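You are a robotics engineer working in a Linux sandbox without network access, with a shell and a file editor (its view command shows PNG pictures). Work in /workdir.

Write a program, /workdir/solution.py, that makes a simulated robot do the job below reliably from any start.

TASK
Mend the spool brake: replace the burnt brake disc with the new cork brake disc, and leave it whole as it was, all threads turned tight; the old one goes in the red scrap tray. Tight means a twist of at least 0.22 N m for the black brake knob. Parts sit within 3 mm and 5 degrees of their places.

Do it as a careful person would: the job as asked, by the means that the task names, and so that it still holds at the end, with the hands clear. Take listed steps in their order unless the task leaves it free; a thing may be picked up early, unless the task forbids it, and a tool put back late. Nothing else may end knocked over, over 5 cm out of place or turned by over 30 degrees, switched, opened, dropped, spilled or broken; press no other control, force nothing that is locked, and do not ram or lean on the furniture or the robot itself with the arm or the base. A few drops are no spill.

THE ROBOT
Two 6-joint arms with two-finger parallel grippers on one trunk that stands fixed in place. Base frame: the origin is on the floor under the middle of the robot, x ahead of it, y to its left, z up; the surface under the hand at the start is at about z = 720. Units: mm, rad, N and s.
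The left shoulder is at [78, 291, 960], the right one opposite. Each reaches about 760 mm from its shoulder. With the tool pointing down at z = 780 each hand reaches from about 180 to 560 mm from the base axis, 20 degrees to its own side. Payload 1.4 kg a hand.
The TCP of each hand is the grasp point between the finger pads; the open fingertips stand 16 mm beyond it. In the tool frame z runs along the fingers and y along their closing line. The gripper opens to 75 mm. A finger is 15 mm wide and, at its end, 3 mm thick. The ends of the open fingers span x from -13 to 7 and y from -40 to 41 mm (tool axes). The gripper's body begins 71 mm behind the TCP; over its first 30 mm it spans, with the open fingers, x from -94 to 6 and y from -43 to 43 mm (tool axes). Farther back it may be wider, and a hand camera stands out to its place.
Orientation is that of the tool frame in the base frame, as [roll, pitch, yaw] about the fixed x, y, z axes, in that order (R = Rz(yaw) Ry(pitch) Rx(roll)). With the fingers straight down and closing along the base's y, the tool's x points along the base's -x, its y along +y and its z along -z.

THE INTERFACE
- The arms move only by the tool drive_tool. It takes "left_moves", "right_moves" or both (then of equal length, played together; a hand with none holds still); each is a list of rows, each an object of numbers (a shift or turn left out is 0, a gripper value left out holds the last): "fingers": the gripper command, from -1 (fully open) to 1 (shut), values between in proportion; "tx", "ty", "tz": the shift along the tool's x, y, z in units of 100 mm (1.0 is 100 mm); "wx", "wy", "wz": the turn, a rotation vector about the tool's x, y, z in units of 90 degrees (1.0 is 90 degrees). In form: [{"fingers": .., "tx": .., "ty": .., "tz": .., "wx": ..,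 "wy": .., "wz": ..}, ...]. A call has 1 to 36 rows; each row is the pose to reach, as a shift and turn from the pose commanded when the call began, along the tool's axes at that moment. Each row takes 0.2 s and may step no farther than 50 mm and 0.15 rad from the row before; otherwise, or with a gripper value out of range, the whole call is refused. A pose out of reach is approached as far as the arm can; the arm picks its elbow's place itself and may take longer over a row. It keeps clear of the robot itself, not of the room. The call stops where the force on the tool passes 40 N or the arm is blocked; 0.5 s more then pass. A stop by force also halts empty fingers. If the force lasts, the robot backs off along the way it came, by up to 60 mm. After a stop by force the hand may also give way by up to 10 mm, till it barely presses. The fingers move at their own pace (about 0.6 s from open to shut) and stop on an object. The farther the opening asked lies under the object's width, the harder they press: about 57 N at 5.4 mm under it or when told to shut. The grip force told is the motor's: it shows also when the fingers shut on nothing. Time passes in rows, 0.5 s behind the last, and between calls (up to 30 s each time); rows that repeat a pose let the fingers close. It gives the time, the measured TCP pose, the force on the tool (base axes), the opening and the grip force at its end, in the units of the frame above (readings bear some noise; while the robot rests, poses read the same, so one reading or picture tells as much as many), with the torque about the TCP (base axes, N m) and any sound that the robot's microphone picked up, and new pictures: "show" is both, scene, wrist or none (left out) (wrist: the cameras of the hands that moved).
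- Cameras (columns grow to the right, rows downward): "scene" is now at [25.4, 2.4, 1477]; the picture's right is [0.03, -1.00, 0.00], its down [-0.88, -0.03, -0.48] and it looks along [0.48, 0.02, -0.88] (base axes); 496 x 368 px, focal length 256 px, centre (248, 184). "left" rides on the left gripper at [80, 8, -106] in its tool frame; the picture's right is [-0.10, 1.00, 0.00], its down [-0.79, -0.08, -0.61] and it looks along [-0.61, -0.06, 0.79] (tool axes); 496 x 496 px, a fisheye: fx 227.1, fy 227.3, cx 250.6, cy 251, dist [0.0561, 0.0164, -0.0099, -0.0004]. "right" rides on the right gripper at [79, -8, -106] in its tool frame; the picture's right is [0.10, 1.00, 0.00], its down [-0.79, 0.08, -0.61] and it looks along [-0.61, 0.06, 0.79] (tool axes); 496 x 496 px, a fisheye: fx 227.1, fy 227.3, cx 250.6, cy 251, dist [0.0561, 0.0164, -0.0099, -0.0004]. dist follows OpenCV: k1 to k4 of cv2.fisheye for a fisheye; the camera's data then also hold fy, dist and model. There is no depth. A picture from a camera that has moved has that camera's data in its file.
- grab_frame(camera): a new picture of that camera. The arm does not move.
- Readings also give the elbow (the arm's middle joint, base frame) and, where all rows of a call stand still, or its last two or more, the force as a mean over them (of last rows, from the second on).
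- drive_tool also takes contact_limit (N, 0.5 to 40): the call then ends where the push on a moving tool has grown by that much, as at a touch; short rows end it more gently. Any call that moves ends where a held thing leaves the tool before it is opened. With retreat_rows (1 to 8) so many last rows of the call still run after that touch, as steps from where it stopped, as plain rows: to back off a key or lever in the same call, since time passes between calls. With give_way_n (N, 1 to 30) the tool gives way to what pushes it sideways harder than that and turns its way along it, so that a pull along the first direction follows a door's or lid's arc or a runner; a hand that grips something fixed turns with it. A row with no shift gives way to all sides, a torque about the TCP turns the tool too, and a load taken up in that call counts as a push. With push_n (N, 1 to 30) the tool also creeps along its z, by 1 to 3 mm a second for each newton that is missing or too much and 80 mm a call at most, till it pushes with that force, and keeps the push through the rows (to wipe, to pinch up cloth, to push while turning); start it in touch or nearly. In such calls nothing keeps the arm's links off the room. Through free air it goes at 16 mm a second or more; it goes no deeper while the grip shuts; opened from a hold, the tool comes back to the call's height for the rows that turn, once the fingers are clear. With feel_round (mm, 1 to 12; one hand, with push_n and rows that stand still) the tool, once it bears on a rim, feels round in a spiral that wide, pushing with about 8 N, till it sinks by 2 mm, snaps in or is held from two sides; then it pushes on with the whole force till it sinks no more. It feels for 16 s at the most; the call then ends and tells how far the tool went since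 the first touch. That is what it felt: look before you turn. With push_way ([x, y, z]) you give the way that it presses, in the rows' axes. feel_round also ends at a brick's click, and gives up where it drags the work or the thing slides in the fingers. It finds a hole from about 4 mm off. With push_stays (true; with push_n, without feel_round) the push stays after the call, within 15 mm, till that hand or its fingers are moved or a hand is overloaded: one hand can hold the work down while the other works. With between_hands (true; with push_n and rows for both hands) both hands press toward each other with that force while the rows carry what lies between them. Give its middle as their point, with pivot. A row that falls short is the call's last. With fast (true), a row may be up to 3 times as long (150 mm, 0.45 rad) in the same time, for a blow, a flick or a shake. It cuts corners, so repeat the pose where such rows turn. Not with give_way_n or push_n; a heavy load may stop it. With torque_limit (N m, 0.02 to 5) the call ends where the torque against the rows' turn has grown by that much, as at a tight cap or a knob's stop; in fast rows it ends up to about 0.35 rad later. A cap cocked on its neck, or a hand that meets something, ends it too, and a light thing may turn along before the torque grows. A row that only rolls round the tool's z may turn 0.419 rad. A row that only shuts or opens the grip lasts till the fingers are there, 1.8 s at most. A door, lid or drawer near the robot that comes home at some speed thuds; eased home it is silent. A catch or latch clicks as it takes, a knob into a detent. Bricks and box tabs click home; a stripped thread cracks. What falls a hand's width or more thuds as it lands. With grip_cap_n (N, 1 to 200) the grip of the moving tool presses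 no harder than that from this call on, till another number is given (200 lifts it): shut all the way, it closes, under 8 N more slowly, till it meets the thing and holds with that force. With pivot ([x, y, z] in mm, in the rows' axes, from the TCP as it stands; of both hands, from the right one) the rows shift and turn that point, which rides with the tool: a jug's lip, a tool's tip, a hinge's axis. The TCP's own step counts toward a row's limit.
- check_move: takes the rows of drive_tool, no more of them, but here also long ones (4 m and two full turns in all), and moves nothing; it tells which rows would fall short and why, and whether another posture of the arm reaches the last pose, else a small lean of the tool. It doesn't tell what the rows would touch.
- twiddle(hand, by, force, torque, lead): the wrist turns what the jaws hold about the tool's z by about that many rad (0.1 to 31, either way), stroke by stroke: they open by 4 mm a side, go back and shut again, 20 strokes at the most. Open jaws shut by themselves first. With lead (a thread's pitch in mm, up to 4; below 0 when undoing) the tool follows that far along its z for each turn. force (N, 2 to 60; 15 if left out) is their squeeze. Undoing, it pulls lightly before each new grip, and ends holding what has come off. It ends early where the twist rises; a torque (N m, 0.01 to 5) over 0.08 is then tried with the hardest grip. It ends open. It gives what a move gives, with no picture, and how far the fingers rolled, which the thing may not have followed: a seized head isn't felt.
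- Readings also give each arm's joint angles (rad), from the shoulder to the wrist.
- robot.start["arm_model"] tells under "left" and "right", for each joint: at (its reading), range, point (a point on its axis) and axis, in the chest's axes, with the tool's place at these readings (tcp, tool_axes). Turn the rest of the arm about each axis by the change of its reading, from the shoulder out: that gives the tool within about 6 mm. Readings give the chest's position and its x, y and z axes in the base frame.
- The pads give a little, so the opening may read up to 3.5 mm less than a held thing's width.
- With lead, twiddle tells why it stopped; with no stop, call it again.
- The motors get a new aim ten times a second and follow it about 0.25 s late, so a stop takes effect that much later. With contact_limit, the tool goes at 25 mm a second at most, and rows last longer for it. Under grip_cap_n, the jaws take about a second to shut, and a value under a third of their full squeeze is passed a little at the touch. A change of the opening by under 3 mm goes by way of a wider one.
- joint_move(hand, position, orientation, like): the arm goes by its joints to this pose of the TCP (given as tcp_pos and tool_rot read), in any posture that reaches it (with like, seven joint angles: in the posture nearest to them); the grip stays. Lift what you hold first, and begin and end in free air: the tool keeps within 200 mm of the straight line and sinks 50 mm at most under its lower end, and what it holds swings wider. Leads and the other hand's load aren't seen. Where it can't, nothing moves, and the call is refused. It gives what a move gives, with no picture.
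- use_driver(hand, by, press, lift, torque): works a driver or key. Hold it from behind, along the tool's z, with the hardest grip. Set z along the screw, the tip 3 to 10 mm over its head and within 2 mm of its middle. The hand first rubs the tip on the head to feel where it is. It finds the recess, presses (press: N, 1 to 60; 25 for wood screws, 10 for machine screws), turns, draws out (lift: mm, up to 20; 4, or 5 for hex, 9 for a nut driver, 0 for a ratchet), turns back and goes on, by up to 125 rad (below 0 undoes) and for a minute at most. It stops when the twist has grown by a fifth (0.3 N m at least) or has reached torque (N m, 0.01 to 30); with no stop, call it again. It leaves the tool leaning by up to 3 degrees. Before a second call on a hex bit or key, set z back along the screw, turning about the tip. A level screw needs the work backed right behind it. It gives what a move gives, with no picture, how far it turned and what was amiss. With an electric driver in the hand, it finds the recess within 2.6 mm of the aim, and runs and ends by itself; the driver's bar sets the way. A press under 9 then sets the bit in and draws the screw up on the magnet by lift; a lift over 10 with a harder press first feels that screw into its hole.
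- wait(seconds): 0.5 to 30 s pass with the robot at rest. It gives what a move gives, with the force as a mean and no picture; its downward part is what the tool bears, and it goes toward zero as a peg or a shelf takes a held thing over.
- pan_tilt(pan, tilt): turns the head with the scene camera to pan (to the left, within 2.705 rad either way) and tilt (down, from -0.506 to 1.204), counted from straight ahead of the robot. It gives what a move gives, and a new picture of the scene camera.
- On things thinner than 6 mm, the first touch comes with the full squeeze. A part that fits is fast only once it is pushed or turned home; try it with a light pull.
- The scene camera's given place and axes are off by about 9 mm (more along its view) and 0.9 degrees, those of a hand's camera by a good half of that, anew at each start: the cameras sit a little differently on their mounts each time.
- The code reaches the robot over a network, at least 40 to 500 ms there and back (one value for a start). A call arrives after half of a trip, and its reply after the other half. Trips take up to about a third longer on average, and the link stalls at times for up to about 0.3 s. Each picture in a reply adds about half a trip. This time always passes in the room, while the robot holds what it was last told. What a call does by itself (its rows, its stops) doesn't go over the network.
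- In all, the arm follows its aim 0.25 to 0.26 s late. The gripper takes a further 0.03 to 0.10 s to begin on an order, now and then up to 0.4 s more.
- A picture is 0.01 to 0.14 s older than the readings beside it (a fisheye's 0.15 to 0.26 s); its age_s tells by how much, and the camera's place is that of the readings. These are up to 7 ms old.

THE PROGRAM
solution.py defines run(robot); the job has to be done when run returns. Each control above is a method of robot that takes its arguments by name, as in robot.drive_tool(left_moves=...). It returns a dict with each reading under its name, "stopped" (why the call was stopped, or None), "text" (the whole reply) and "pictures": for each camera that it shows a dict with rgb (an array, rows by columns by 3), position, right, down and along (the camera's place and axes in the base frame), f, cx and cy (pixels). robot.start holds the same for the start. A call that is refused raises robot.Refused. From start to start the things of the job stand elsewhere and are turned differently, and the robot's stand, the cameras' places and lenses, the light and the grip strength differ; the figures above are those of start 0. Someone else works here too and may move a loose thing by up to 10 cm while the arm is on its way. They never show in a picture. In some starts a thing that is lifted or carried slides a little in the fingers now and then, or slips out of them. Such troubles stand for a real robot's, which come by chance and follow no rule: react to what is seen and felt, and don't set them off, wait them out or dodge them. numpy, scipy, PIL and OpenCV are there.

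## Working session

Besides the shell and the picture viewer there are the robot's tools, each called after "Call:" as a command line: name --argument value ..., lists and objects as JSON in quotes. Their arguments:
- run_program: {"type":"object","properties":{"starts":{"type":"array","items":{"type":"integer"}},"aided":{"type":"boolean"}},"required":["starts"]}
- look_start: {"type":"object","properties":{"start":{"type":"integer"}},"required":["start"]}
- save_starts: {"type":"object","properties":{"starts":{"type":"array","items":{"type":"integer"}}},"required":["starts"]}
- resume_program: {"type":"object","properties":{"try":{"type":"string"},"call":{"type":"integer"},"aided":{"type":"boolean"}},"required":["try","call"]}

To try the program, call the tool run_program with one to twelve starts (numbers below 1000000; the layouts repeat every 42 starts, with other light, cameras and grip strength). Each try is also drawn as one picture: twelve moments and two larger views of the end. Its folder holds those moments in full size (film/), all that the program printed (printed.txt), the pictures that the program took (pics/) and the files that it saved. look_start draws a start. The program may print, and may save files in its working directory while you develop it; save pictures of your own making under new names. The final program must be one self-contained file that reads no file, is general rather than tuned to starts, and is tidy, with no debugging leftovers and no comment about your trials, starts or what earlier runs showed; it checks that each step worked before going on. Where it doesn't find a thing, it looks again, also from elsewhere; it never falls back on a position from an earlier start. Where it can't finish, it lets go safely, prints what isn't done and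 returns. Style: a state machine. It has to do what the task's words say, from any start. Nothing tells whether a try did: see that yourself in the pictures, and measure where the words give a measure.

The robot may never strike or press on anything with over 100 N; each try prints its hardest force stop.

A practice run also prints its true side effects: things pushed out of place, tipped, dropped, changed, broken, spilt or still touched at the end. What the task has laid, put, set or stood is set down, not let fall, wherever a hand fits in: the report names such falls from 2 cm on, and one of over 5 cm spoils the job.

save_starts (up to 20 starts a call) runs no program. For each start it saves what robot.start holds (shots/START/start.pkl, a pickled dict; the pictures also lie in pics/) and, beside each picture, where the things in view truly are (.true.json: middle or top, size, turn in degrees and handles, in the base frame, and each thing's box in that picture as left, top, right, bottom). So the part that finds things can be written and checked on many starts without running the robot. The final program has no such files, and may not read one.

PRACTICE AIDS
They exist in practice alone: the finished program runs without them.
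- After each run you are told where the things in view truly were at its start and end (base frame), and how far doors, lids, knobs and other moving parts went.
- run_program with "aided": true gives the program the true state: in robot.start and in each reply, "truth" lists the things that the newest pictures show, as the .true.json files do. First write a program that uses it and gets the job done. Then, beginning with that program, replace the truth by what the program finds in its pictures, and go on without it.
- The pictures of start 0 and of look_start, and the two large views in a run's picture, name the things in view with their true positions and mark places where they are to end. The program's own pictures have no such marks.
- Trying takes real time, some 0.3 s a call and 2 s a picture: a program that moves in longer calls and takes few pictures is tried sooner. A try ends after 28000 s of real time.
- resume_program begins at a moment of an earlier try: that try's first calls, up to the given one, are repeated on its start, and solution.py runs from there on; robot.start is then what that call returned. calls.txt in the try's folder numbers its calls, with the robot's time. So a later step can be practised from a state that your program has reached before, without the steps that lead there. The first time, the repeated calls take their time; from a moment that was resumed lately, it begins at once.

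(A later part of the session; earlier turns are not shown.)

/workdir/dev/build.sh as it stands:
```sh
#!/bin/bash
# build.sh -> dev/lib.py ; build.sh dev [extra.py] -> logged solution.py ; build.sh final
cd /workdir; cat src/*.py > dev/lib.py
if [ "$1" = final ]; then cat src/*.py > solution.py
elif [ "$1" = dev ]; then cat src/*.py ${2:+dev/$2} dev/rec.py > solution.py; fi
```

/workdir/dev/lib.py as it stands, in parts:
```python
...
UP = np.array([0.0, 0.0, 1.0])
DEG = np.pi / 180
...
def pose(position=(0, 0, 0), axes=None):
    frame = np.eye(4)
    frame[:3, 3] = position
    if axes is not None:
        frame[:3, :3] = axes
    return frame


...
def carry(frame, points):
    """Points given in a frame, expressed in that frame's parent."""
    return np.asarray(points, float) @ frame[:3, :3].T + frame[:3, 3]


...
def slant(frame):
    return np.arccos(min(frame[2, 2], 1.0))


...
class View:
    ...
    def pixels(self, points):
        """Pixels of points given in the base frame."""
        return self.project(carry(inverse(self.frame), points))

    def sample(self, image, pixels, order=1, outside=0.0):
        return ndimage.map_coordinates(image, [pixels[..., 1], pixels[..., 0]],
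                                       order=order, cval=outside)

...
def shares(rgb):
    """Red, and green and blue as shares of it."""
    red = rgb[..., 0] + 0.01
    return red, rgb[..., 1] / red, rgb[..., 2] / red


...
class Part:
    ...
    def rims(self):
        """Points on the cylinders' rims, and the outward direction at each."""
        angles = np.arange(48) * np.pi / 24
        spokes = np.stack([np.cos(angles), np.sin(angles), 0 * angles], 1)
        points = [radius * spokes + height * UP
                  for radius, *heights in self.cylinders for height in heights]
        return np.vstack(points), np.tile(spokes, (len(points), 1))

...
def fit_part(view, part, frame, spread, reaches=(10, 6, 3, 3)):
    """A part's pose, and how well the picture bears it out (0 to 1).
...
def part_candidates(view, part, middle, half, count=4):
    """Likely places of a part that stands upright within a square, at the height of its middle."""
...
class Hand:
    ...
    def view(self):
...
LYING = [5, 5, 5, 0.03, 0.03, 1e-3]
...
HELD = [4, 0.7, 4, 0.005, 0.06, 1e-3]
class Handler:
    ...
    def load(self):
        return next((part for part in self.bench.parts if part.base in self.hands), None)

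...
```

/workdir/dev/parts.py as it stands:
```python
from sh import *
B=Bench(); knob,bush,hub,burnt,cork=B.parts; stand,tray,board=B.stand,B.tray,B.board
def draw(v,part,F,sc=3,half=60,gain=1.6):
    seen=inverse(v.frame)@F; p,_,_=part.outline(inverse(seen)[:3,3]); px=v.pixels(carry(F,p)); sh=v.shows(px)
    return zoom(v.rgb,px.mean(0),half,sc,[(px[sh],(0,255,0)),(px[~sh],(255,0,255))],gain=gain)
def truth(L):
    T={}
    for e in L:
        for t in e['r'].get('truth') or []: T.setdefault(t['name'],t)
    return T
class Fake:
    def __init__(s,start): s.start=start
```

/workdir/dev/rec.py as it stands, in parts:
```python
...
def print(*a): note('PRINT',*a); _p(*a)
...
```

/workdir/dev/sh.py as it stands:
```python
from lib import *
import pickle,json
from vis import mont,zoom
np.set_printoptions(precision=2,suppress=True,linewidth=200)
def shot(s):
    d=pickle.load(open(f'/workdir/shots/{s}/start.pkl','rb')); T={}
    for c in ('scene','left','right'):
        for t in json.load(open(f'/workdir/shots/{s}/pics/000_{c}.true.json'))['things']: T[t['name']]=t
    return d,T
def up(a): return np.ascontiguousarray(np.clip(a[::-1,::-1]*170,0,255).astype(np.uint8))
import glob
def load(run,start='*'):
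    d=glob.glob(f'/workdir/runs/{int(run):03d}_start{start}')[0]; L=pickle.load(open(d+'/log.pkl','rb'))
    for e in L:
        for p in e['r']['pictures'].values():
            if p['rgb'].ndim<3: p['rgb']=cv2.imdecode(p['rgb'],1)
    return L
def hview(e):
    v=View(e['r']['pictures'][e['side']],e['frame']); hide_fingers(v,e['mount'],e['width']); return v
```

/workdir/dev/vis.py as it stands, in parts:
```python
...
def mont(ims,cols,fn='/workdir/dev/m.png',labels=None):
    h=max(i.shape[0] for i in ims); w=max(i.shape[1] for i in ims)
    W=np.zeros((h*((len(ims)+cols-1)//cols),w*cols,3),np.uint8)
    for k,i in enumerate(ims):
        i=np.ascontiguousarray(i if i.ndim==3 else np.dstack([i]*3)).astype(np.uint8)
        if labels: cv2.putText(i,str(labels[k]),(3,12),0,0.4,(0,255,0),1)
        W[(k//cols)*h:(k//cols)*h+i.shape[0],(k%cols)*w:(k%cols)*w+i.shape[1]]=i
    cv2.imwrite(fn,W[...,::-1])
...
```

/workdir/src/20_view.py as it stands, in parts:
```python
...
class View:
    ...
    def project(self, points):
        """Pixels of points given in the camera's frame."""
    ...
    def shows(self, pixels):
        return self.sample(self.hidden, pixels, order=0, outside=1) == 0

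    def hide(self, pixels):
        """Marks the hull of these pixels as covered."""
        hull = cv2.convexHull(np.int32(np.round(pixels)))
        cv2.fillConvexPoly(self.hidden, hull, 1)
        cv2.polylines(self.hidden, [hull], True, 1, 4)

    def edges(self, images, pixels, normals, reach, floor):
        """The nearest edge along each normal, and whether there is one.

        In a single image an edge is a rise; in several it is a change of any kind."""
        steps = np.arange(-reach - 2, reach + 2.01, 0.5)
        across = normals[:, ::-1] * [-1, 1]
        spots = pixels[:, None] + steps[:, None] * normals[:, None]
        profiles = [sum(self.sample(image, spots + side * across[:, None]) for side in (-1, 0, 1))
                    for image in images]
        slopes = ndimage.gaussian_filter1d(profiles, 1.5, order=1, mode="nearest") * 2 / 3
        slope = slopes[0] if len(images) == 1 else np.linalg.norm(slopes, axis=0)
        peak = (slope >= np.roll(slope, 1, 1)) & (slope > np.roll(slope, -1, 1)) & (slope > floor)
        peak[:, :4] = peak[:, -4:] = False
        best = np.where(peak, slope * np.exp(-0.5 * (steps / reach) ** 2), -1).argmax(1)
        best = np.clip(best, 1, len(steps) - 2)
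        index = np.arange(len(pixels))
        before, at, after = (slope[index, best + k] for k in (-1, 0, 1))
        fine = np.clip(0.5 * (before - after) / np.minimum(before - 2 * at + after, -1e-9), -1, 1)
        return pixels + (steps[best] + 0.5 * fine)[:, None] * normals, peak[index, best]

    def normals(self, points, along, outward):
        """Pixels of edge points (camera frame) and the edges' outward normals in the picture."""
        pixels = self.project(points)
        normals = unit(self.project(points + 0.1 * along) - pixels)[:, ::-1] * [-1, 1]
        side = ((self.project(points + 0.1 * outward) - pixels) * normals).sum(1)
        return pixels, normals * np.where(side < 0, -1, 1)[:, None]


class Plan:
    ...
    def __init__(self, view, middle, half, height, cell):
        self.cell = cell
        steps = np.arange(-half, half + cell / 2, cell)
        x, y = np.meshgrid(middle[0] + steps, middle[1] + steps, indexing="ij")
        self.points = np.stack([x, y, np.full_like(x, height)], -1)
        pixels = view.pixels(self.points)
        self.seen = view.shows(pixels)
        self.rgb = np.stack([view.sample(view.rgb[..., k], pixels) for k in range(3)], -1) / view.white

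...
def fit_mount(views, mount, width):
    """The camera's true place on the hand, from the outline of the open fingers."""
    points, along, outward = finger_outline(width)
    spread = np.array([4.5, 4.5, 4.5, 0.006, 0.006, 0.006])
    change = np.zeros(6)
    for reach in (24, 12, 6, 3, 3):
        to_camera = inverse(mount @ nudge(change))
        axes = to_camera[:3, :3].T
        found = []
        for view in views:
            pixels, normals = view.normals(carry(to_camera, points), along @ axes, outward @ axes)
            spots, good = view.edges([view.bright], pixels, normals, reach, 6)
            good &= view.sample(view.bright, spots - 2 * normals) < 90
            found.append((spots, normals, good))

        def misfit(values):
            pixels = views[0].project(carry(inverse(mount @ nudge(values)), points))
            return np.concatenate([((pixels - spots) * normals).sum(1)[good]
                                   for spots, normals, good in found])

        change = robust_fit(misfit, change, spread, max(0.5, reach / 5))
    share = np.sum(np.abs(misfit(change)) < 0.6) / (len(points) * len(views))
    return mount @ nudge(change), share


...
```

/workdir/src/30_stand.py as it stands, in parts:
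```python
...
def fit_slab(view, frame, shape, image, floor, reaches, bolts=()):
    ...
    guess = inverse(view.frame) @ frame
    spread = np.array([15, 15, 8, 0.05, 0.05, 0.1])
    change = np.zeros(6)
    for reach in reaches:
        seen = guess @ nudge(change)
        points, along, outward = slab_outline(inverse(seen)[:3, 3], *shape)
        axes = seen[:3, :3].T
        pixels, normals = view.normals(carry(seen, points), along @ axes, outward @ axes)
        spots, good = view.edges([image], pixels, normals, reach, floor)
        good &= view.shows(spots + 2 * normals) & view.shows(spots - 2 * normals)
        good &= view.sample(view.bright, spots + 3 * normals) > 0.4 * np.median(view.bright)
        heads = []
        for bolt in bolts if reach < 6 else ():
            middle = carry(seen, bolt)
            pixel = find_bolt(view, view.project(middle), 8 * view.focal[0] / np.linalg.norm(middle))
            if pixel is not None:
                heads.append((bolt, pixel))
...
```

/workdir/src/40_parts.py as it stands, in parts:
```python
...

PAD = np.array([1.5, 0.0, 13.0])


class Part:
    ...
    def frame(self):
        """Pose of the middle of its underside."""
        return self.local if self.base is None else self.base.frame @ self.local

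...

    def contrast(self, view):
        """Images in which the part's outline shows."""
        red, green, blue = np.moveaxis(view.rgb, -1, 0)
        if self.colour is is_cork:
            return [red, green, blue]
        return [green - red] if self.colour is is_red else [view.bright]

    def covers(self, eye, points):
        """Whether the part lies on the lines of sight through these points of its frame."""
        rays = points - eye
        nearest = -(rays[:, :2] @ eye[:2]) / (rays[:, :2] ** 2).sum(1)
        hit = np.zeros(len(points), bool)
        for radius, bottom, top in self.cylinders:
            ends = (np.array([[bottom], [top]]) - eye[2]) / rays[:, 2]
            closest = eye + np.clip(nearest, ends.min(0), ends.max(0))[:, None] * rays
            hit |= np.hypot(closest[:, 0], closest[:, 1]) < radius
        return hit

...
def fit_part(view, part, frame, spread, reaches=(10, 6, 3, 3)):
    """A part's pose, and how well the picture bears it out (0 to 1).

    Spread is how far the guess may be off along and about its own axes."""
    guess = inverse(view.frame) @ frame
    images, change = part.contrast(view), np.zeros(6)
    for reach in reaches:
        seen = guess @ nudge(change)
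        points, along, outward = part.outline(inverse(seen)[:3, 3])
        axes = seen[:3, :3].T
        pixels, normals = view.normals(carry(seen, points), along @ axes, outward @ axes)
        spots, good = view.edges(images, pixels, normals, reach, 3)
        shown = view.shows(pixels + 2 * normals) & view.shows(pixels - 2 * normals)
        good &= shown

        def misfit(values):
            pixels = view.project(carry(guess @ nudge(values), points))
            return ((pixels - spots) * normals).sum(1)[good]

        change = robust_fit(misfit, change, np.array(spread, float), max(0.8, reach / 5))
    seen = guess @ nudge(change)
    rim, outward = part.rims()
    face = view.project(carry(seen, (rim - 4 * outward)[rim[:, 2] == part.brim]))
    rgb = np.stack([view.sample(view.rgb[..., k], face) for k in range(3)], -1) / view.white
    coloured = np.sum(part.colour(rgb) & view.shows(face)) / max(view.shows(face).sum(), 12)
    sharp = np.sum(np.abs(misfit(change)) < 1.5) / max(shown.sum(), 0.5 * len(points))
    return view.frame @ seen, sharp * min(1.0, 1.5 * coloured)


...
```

View /workdir/dev/m.png

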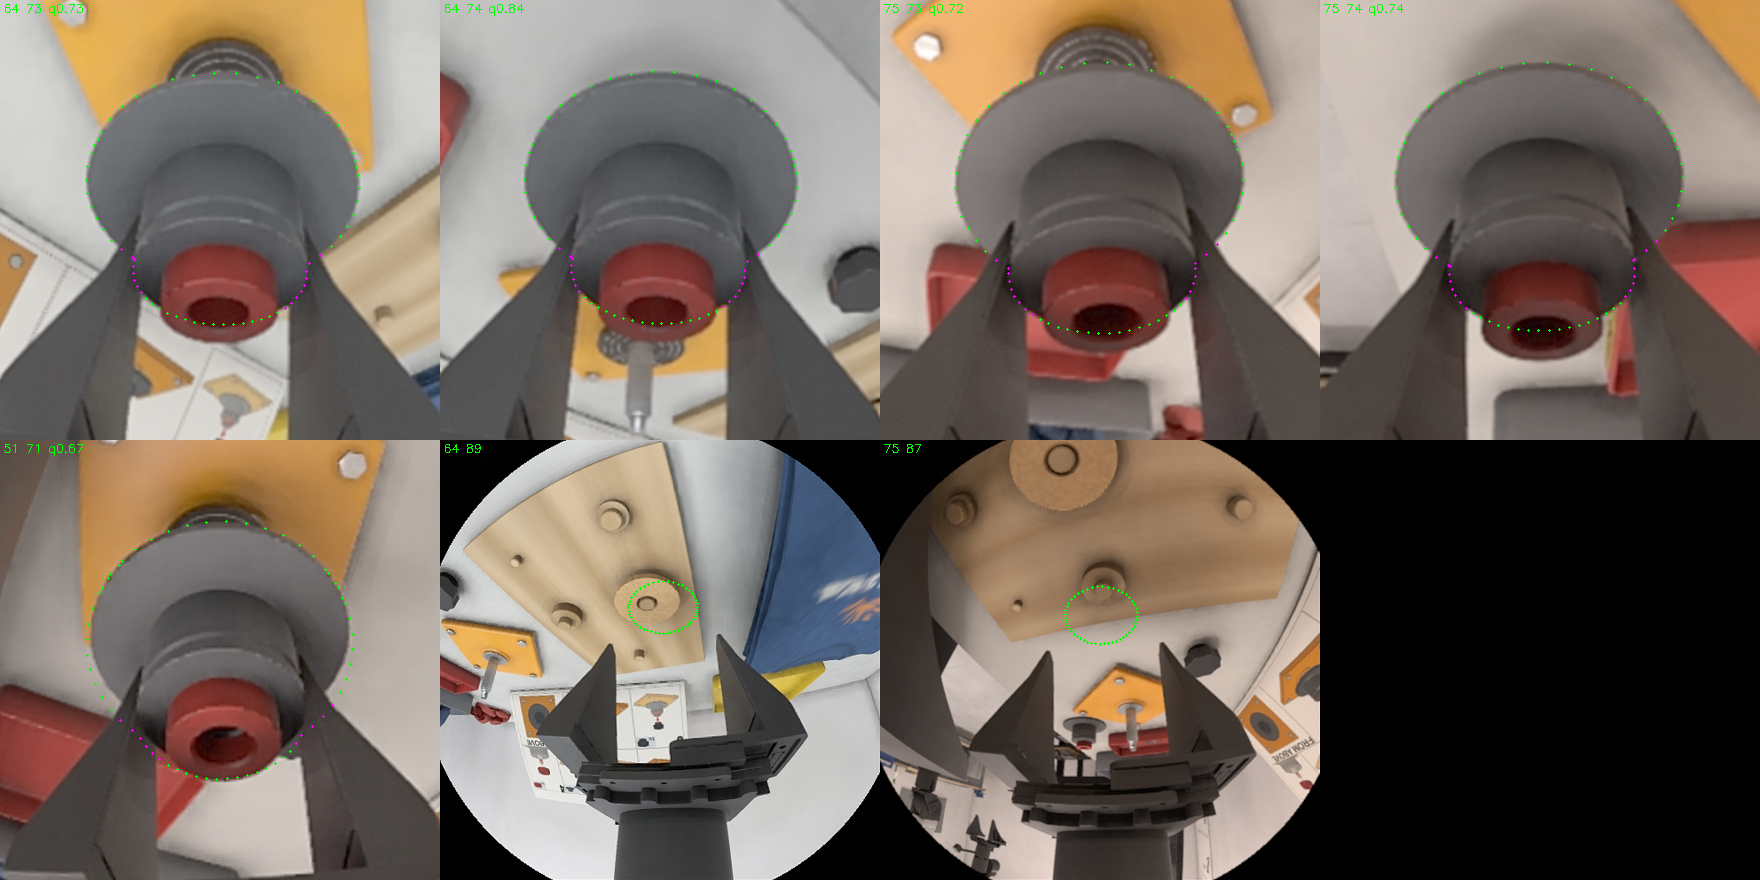

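```bash
cd /workdir/dev; cat > b2.py <<'E'
from parts import *
ims=[]
for s,i in ((64,89),(75,87)):
    L=load(13,s); e=L[i]; v=hview(e); G=e['parts']['cork disc']
    print(v.white, 'mount frame',e['side'])
    F,q=fit_part(v,cork,G,LYING); print('direct',F[:3,3],q); ims.append(draw(v,cork,F))
    for p in part_candidates(v,cork,G[:3,3],130):
        F,q=fit_part(v,cork,pose(p),[8,8,10,.05,.05,1e-3]); print(p,F[:3,3],slant(F)/DEG,q); ims.append(draw(v,cork,F))
        rim,out=cork.rims(); px=v.pixels(carry(F,(rim-4*out)[rim[:,2]==6])); rgb=np.stack([v.sample(v.rgb[...,k],px) for k in range(3)],-1)/v.white
        print('   ',np.median(np.array(shares(rgb)),1))
mont(ims,5)
E
python b2.py
```

```text
[194. 195. 194.] mount frame left
direct [438.75 240.29 729.36] 0.5625
[418.47 234.47 742.  ] [424.41 229.7  733.45] 7.9652604521138635 0.7916666666666666
    [0.89 0.79 0.54]
[346.47 246.47 742.  ] [346.18 241.95 722.85] 1.4503092532439665 0.3333333333333333
    [0.98 0.84 0.65]
[362.47 240.47 742.  ] [363.75 240.6  746.58] 8.494270626931668 0.3125
    [0.95 0.84 0.64]
[490.47 244.47 742.  ] [499.05 242.82 734.92] 6.299401709359281 0.5208333333333334
    [0.9  0.85 0.64]
[182. 163. 151.] mount frame left
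direct [256.81 305.82 729.  ] 0.32291666666666663
[244.47 332.47 742.  ] [251.41 327.65 732.69] 5.641415283169939 0.5416666666666666
    [0.62 0.8  0.6 ]
[184.47 382.47 742.  ] [182.93 381.6  747.42] 5.682067913170946 0.5454545454545454
    [0.64 0.78 0.53]
[194.47 282.47 742.  ] [195.33 291.41 749.56] 0.7855533831002689 0.20833333333333334
    [0.87 0.84 0.65]
[170.47 320.47 742.  ] [175.42 323.66 752.79] 1.5116163897564092 0.22916666666666666
    [0.78 0.83 0.63]
```

View /workdir/dev/m.png

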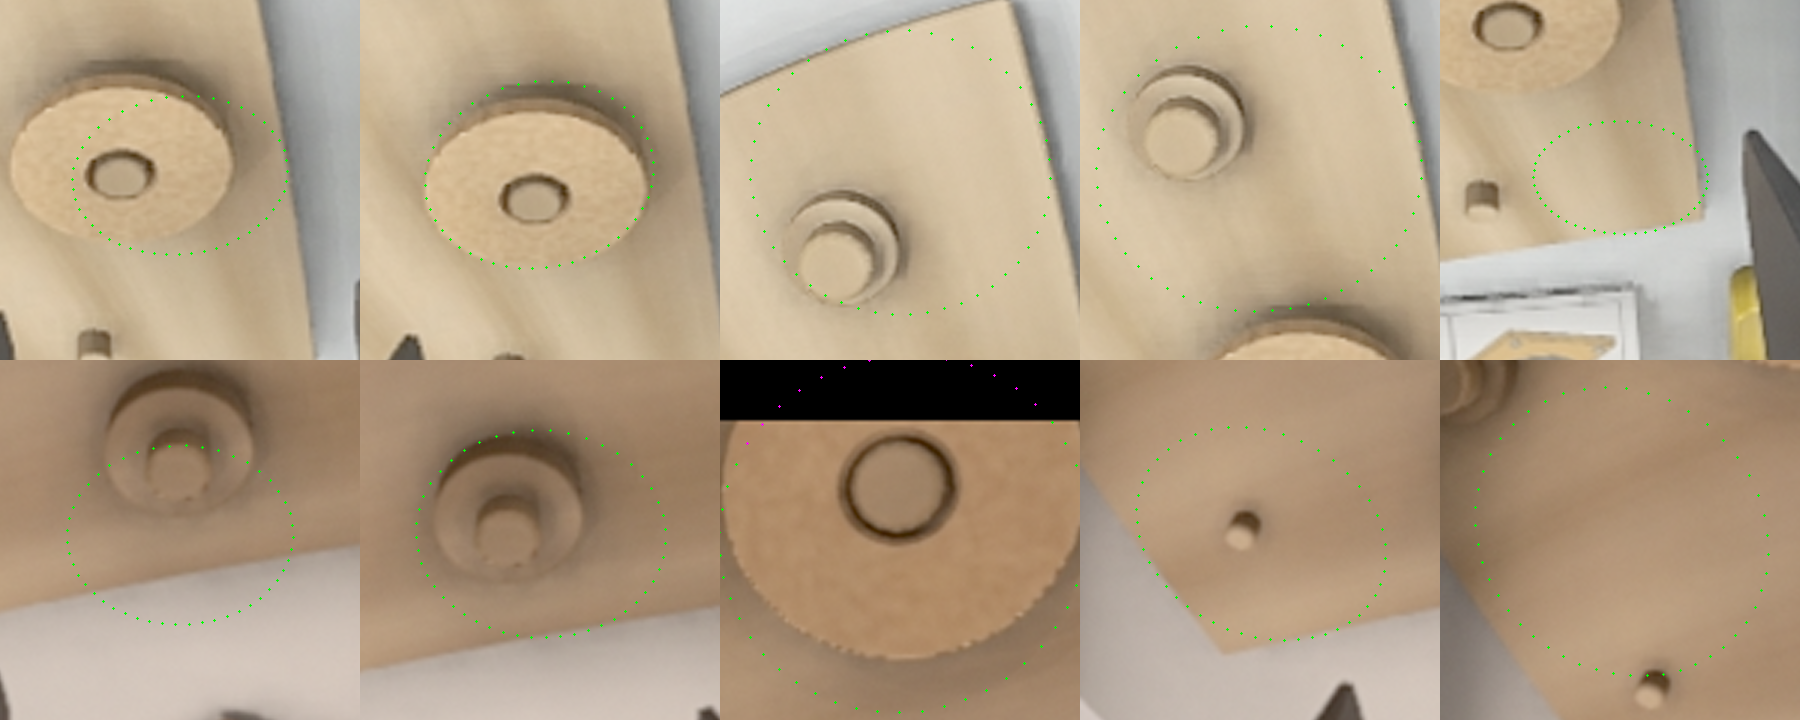

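```bash
cd /workdir/dev; cat > b3.py <<'E'
from parts import *
for s in (51,64,75,42):
    L=load(13,s); last={}
    for i,e in enumerate(L):
        for t in e['r'].get('truth') or []:
            if any(k in t['name'] for k in ('stand','tray','board')):
                c=(tuple(t['centre']),t['yaw'])
                if t['name'] in last and last[t['name']]!=c: print(s,i,t['name'],last[t['name']],'->',c)
                last[t['name']]=c
L=load(13,51)
for i in range(67,72):
    r=L[i]['r']; print(i,r['left_tcp_pos'],r['left_tool_rot'],r['left_width'],r['left_ft_force'],r['left_moment'])
print([ (k,v) for k,v in L[69]['r']['truth'][0].items()])
E
python b3.py
```

```text
51 14 orange spindle stand ((246.0, -76.0, 761.0), -65.0) -> ((245.0, -76.0, 761.0), -65.0)
51 15 orange spindle stand ((245.0, -76.0, 761.0), -65.0) -> ((245.0, -77.0, 761.0), -65.0)
51 18 orange spindle stand ((245.0, -77.0, 761.0), -65.0) -> ((244.0, -79.0, 761.0), -66.0)
51 34 orange spindle stand ((244.0, -79.0, 761.0), -66.0) -> ((244.0, -80.0, 761.0), -67.0)
64 20 orange spindle stand ((457.0, -32.0, 761.0), -128.0) -> ((458.0, -32.0, 761.0), -128.0)
64 28 orange spindle stand ((458.0, -32.0, 761.0), -128.0) -> ((457.0, -32.0, 761.0), -128.0)
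64 29 orange spindle stand ((457.0, -32.0, 761.0), -128.0) -> ((458.0, -32.0, 761.0), -128.0)
64 30 orange spindle stand ((458.0, -32.0, 761.0), -128.0) -> ((457.0, -32.0, 761.0), -128.0)
64 86 red scrap tray ((444.0, -251.0, 735.0), -91.0) -> ((446.0, -255.0, 735.0), -90.0)
75 85 red scrap tray ((560.0, 27.0, 735.0), -43.0) -> ((560.0, 26.0, 735.0), -43.0)
42 19 orange spindle stand ((416.0, -6.0, 761.0), -130.0) -> ((415.0, -6.0, 761.0), -130.0)
42 34 orange spindle stand ((415.0, -6.0, 761.0), -130.0) -> ((416.0, -6.0, 761.0), -130.0)
42 35 orange spindle stand ((416.0, -6.0, 761.0), -130.0) -> ((415.0, -6.0, 761.0), -130.0)
42 42 orange spindle stand ((415.0, -6.0, 761.0), -130.0) -> ((416.0, -6.0, 761.0), -130.0)
42 43 orange spindle stand ((416.0, -6.0, 761.0), -130.0) -> ((415.0, -6.0, 761.0), -130.0)
42 69 orange spindle stand ((415.0, -6.0, 761.0), -130.0) -> ((402.0, 5.0, 761.0), -130.0)
42 70 orange spindle stand ((402.0, 5.0, 761.0), -130.0) -> ((299.0, -84.0, 761.0), -149.0)
42 70 red scrap tray ((429.0, -202.0, 735.0), -93.0) -> ((429.0, -203.0, 735.0), -93.0)
67 [242.1, -95.0, 852.1] [3.133, 0.28, 1.99] 75.2 [-0.1, 0.6, 0.3] [0.0, -0.01, -0.01]
68 [237.3, -101.7, 813.8] [-3.124, 0.187, 2.187] 75.2 [-0.5, 2.0, -0.8] [-0.02, 0.01, -0.01]
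69 [237.0, -99.2, 781.4] [-3.131, 0.18, 2.197] 75.2 [0.1, -0.6, 1.3] [-0.02, 0.04, -0.04]
70 [237.0, -98.8, 780.5] [-3.133, 0.176, 2.199] 47.8 [0.3, -1.2, 1.1] [0.01, 0.0, -0.02]
71 [237.1, -95.3, 850.7] [-3.138, 0.16, 2.199] 47.8 [-0.7, 0.1, -1.3] [-0.01, 0.0, -0.03]
[('name', 'orange spindle stand'), ('centre', [244.0, -80.0, 761.0]), ('size', [140.0, 140.0, 81.0]), ('yaw', -67.0), ('tilt', 0), ('foot_top_z', [720.0, 801.0])]
```

```bash
cd /workdir/dev; cat > b4.py <<'E'
from parts import *
ims=[];lab=[]
for s,items in ((64,((66,knob),(77,hub),(83,burnt),(84,burnt),(87,burnt))),(75,((65,knob),(77,hub),(82,burnt),(83,burnt),(86,burnt)))):
    L=load(13,s)
    for i,p in items:
        e=L[i]; v=hview(e); G=e['parts'][p.name]
        F,q=fit_part(v,p,G,LYING if e['width']>70 else HELD)
        ims.append(draw(v,p,F,sc=2.4,half=75)); lab.append(f'{s} {i} q{q:.2f}')
mont(ims,5,labels=lab)
E
python b4.py
```

```text
(no output)
```

View /workdir/dev/m.png

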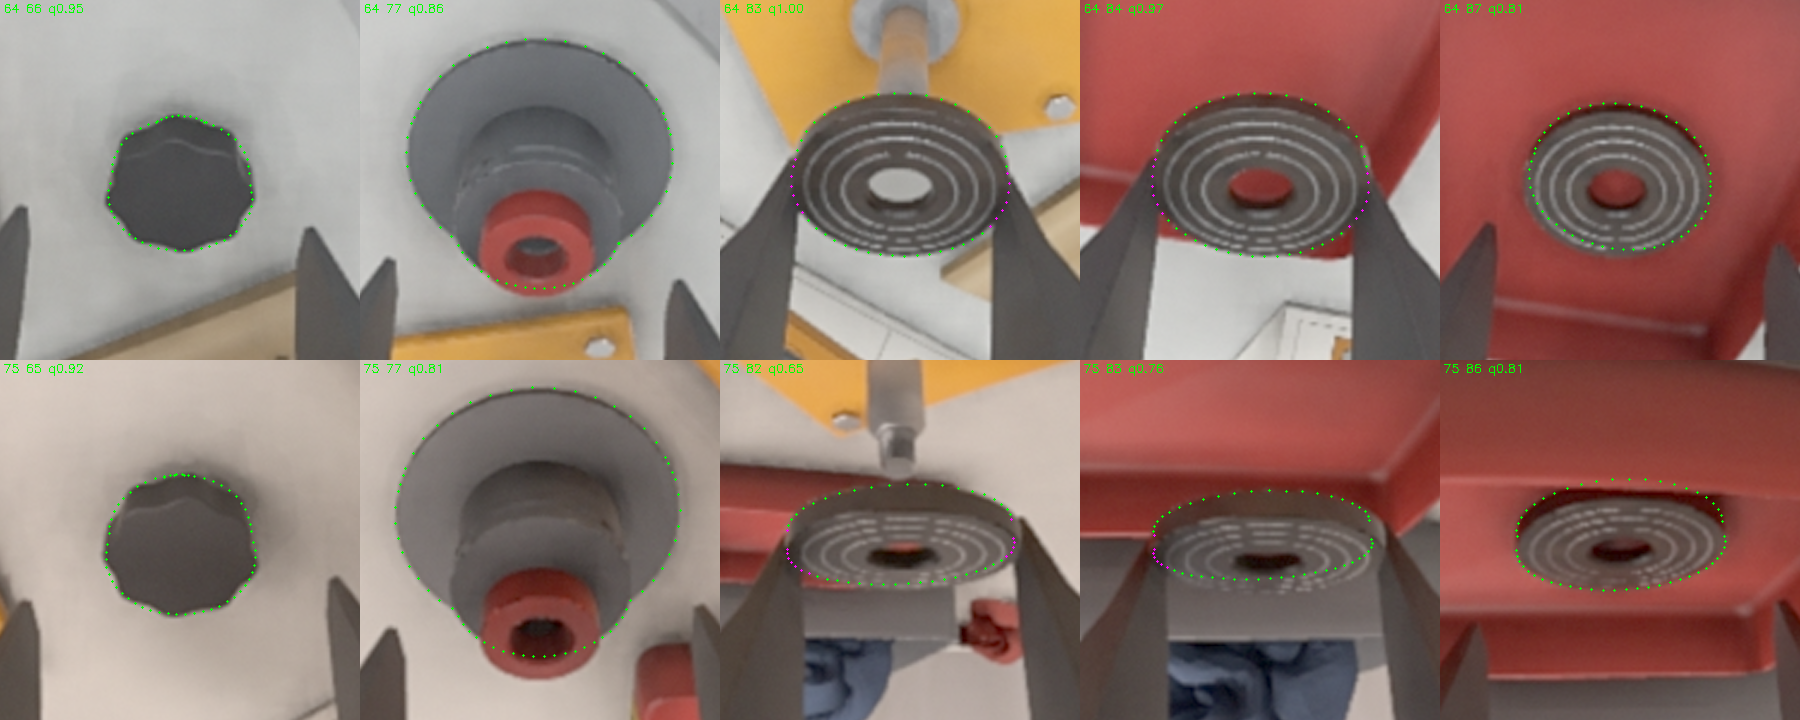

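```bash
cd /workdir && python - <<'E'
import re
p='src/20_view.py'; s=open(p).read()
a=s.index('    def edges('); b=s.index('        peak = (slope >=')
s=s[:a]+'''    def colours(self, pixels):
        """The colours at these pixels, balanced so that the table is white."""
        return np.stack([self.sample(self.rgb[..., k], pixels) for k in range(3)], -1) / self.white

    def edges(self, image, pixels, normals, reach, floor):
        """The nearest rise of an image along each normal, and whether there is one."""
        steps = np.arange(-reach - 2, reach + 2.01, 0.5)
        across = normals[:, ::-1] * [-1, 1]
        spots = pixels[:, None] + steps[:, None] * normals[:, None]
        profile = sum(self.sample(image, spots + side * across[:, None]) for side in (-1, 0, 1))
        slope = ndimage.gaussian_filter1d(profile, 1.5, order=1, mode="nearest") * 2 / 3
'''+s[b:]
s=s.replace('view.edges([view.bright],','view.edges(view.bright,')
s=s.replace('self.rgb = np.stack([view.sample(view.rgb[..., k], pixels) for k in range(3)], -1) / view.white','self.rgb = view.colours(pixels)')
open(p,'w').write(s)
p='src/30_stand.py'; s=open(p).read(); s=s.replace('view.edges([image],','view.edges(image,'); open(p,'w').write(s)
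p='src/40_parts.py'; s=open(p).read()
a=s.index('    def contrast('); b=s.index('    def covers(')
s=s[:a]+'''    def contrast(self, view, face):
        """An image that rises outward across the part's outline, given pixels on its face."""
        if self.colour is is_cork:
            return np.linalg.norm(view.rgb - np.median(view.colours(face), 0) * view.white, axis=-1)
        if self.colour is is_red:
            return 120 * (view.rgb[..., 1] + 4) / (view.rgb[..., 0] + 4)
        return ndimage.grey_opening(view.bright, 5)

    def face(self):
        """Points on its widest face."""
        rim, outward = self.rims()
        return (rim - 5 * outward)[rim[:, 2] == self.brim][:48]

'''+s[b:]
a=s.index('        if self.colour is is_cork:\n            shown'); b=s.index('    def hide(')
s=s[:a]+'''        if self.colour is is_cork:
            top = points[:, 2] == self.height
            bore = outward[top][::3]
            points = np.vstack([points[top], BORE * bore + self.height * UP])
            outward = np.vstack([outward[top], -bore])
        else:
            shown = ~self.covers(eye, points + 0.3 * outward)
            points, outward = points[shown], outward[shown]
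        return points, np.cross(UP, outward), outward

'''+s[b:]
s=s.replace('PAD = np.array([1.5, 0.0, 13.0])','PAD = np.array([1.5, 0.0, 13.0])\nBORE = 9.0')
s=s.replace('''    images, change = part.contrast(view), np.zeros(6)
''','''    change = np.zeros(6)
''')
s=s.replace('''        spots, good = view.edges(images, pixels, normals, reach, 3)
''','''        image = part.contrast(view, view.project(carry(seen, part.face())))
        spots, good = view.edges(image, pixels, normals, reach, 3)
''')
a=s.index('    rim, outward = part.rims()\n    face = view'); b=s.index('    sharp = ')
s=s[:a]+'''    face = view.project(carry(seen, part.face()))
    coloured = np.sum(part.colour(view.colours(face)) & view.shows(face)) / max(view.shows(face).sum(), 12)
'''+s[b:]
open(p,'w').write(s)
E
dev/build.sh; cd dev; python b4.py; cp m.png m1.png; ls ../runs; cat > b5.py <<'E'
from parts import *
import time
ims=[];lab=[]
for d in sorted(glob.glob('/workdir/runs/01[23]_start*')):
    run,s=d.split('/')[-1].split('_start'); L=load(run,s); T=truth(L); c=np.array(T['new cork brake disc']['centre'])-[0,0,3]; st=np.array(T['orange spindle stand']['centre'])
    n=0
    for i,e in enumerate(L):
        if 'side' not in e: continue
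        v=hview(e); g=c+np.r_[(e['stand'][:3,3]-st)[:2],0]
        px=v.pixels(g); dist=np.linalg.norm(g-v.frame[:3,3])
        if not v.shows(px[None])[0] or dist>300 or n>=2 and (s,i) not in(('64',89),('75',87)): continue
        n+=1; t=time.time()
        fits=[fit_part(v,cork,pose(p),[8,8,10,.05,.05,1e-3]) for p in part_candidates(v,cork,g,130)]
        good=[(q,F) for F,q in fits if np.linalg.norm((F[:3,3]-g)[:2])<28]; bad=[q for F,q in fits if np.linalg.norm((F[:3,3]-g)[:2])>=28]
        q,F=max(good,key=lambda x:x[0],default=(0,pose(g)))
        print(run,s,i,'d%d'%dist,'q%.2f'%q,'z%.1f'%F[2,3],'sl%.1f'%(slant(F)/DEG),'bad %.2f'%max(bad,default=0),'t%.2f'%(time.time()-t))
        ims.append(draw(v,cork,F,sc=2,half=55)); lab.append(f'{s} {i} q{q:.2f}')
mont(ims,8,labels=lab)
E
python b5.py
```

```text
004_start0
005_start0
006_start0
007_start0
008_start0
009_start9
010_start12
011_start12
012_start44
012_start45
012_start50
012_start51
012_start56
012_start57
012_start59
012_start64
012_start75
012_start77
013_start42
013_start51
013_start64
013_start75Traceback (most recent call last):
  File "/workdir/dev/b5.py", line 9, in <module>
    v=hview(e); g=c+np.r_[(e['stand'][:3,3]-st)[:2],0]
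                           ~^^^^^^^^^
KeyError: 'stand'
```

```bash
cd /workdir/dev; python - <<'E'
from parts import *
L=load(12,44); print([(i,[k for k in e if k not in('kw','r')]) for i,e in enumerate(L)][:8])
E
sed -i "s/v=hview(e); g=c+np.r_\[(e\['stand'\]\[:3,3\]-st)\[:2\],0\]/v=hview(e); g=c+(np.r_[(e['stand'][:3,3]-st)[:2],0] if 'stand' in e else 0)/" b5.py; python b5.py
```

```text
[(0, ['call']), (1, ['call', 'side', 'frame', 'mount', 'width']), (2, ['call', 'side', 'frame', 'mount', 'width']), (3, ['call']), (4, ['call']), (5, ['call', 'side', 'frame', 'mount', 'width']), (6, ['call', 'side', 'frame', 'mount', 'width']), (7, ['call'])]
012 44 5 d236 q1.00 z737.0 sl1.6 bad 0.42 t0.51
012 44 6 d182 q1.00 z737.0 sl1.4 bad 0.45 t0.49
012 45 5 d236 q1.00 z744.0 sl3.8 bad 0.42 t0.49
012 45 6 d180 q1.00 z743.9 sl3.2 bad 0.58 t0.48
012 50 5 d235 q1.00 z736.1 sl1.3 bad 0.38 t0.51
012 50 6 d179 q1.00 z735.8 sl0.3 bad 0.48 t0.50
012 51 5 d281 q0.97 z741.3 sl1.0 bad 0.41 t0.54
012 56 5 d283 q1.00 z745.8 sl2.3 bad 0.39 t0.52
012 57 5 d281 q0.86 z748.6 sl0.8 bad 0.31 t0.53
012 59 5 d236 q1.00 z745.0 sl3.3 bad 0.62 t0.52
012 59 6 d179 q1.00 z744.6 sl3.1 bad 0.33 t0.50
012 64 5 d236 q1.00 z734.0 sl7.2 bad 0.38 t0.58
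012 64 6 d180 q1.00 z733.4 sl6.6 bad 0.47 t0.57
012 75 5 d298 q0.00 z742.0 sl0.0 bad 0.41 t0.53
012 77 5 d235 q1.00 z750.5 sl4.9 bad 0.45 t0.45
012 77 6 d179 q1.00 z749.6 sl5.7 bad 0.36 t0.57
013 64 89 d173 q0.92 z731.2 sl6.1 bad 0.33 t0.64
013 75 87 d131 q0.19 z752.2 sl4.3 bad 0.30 t0.54
```

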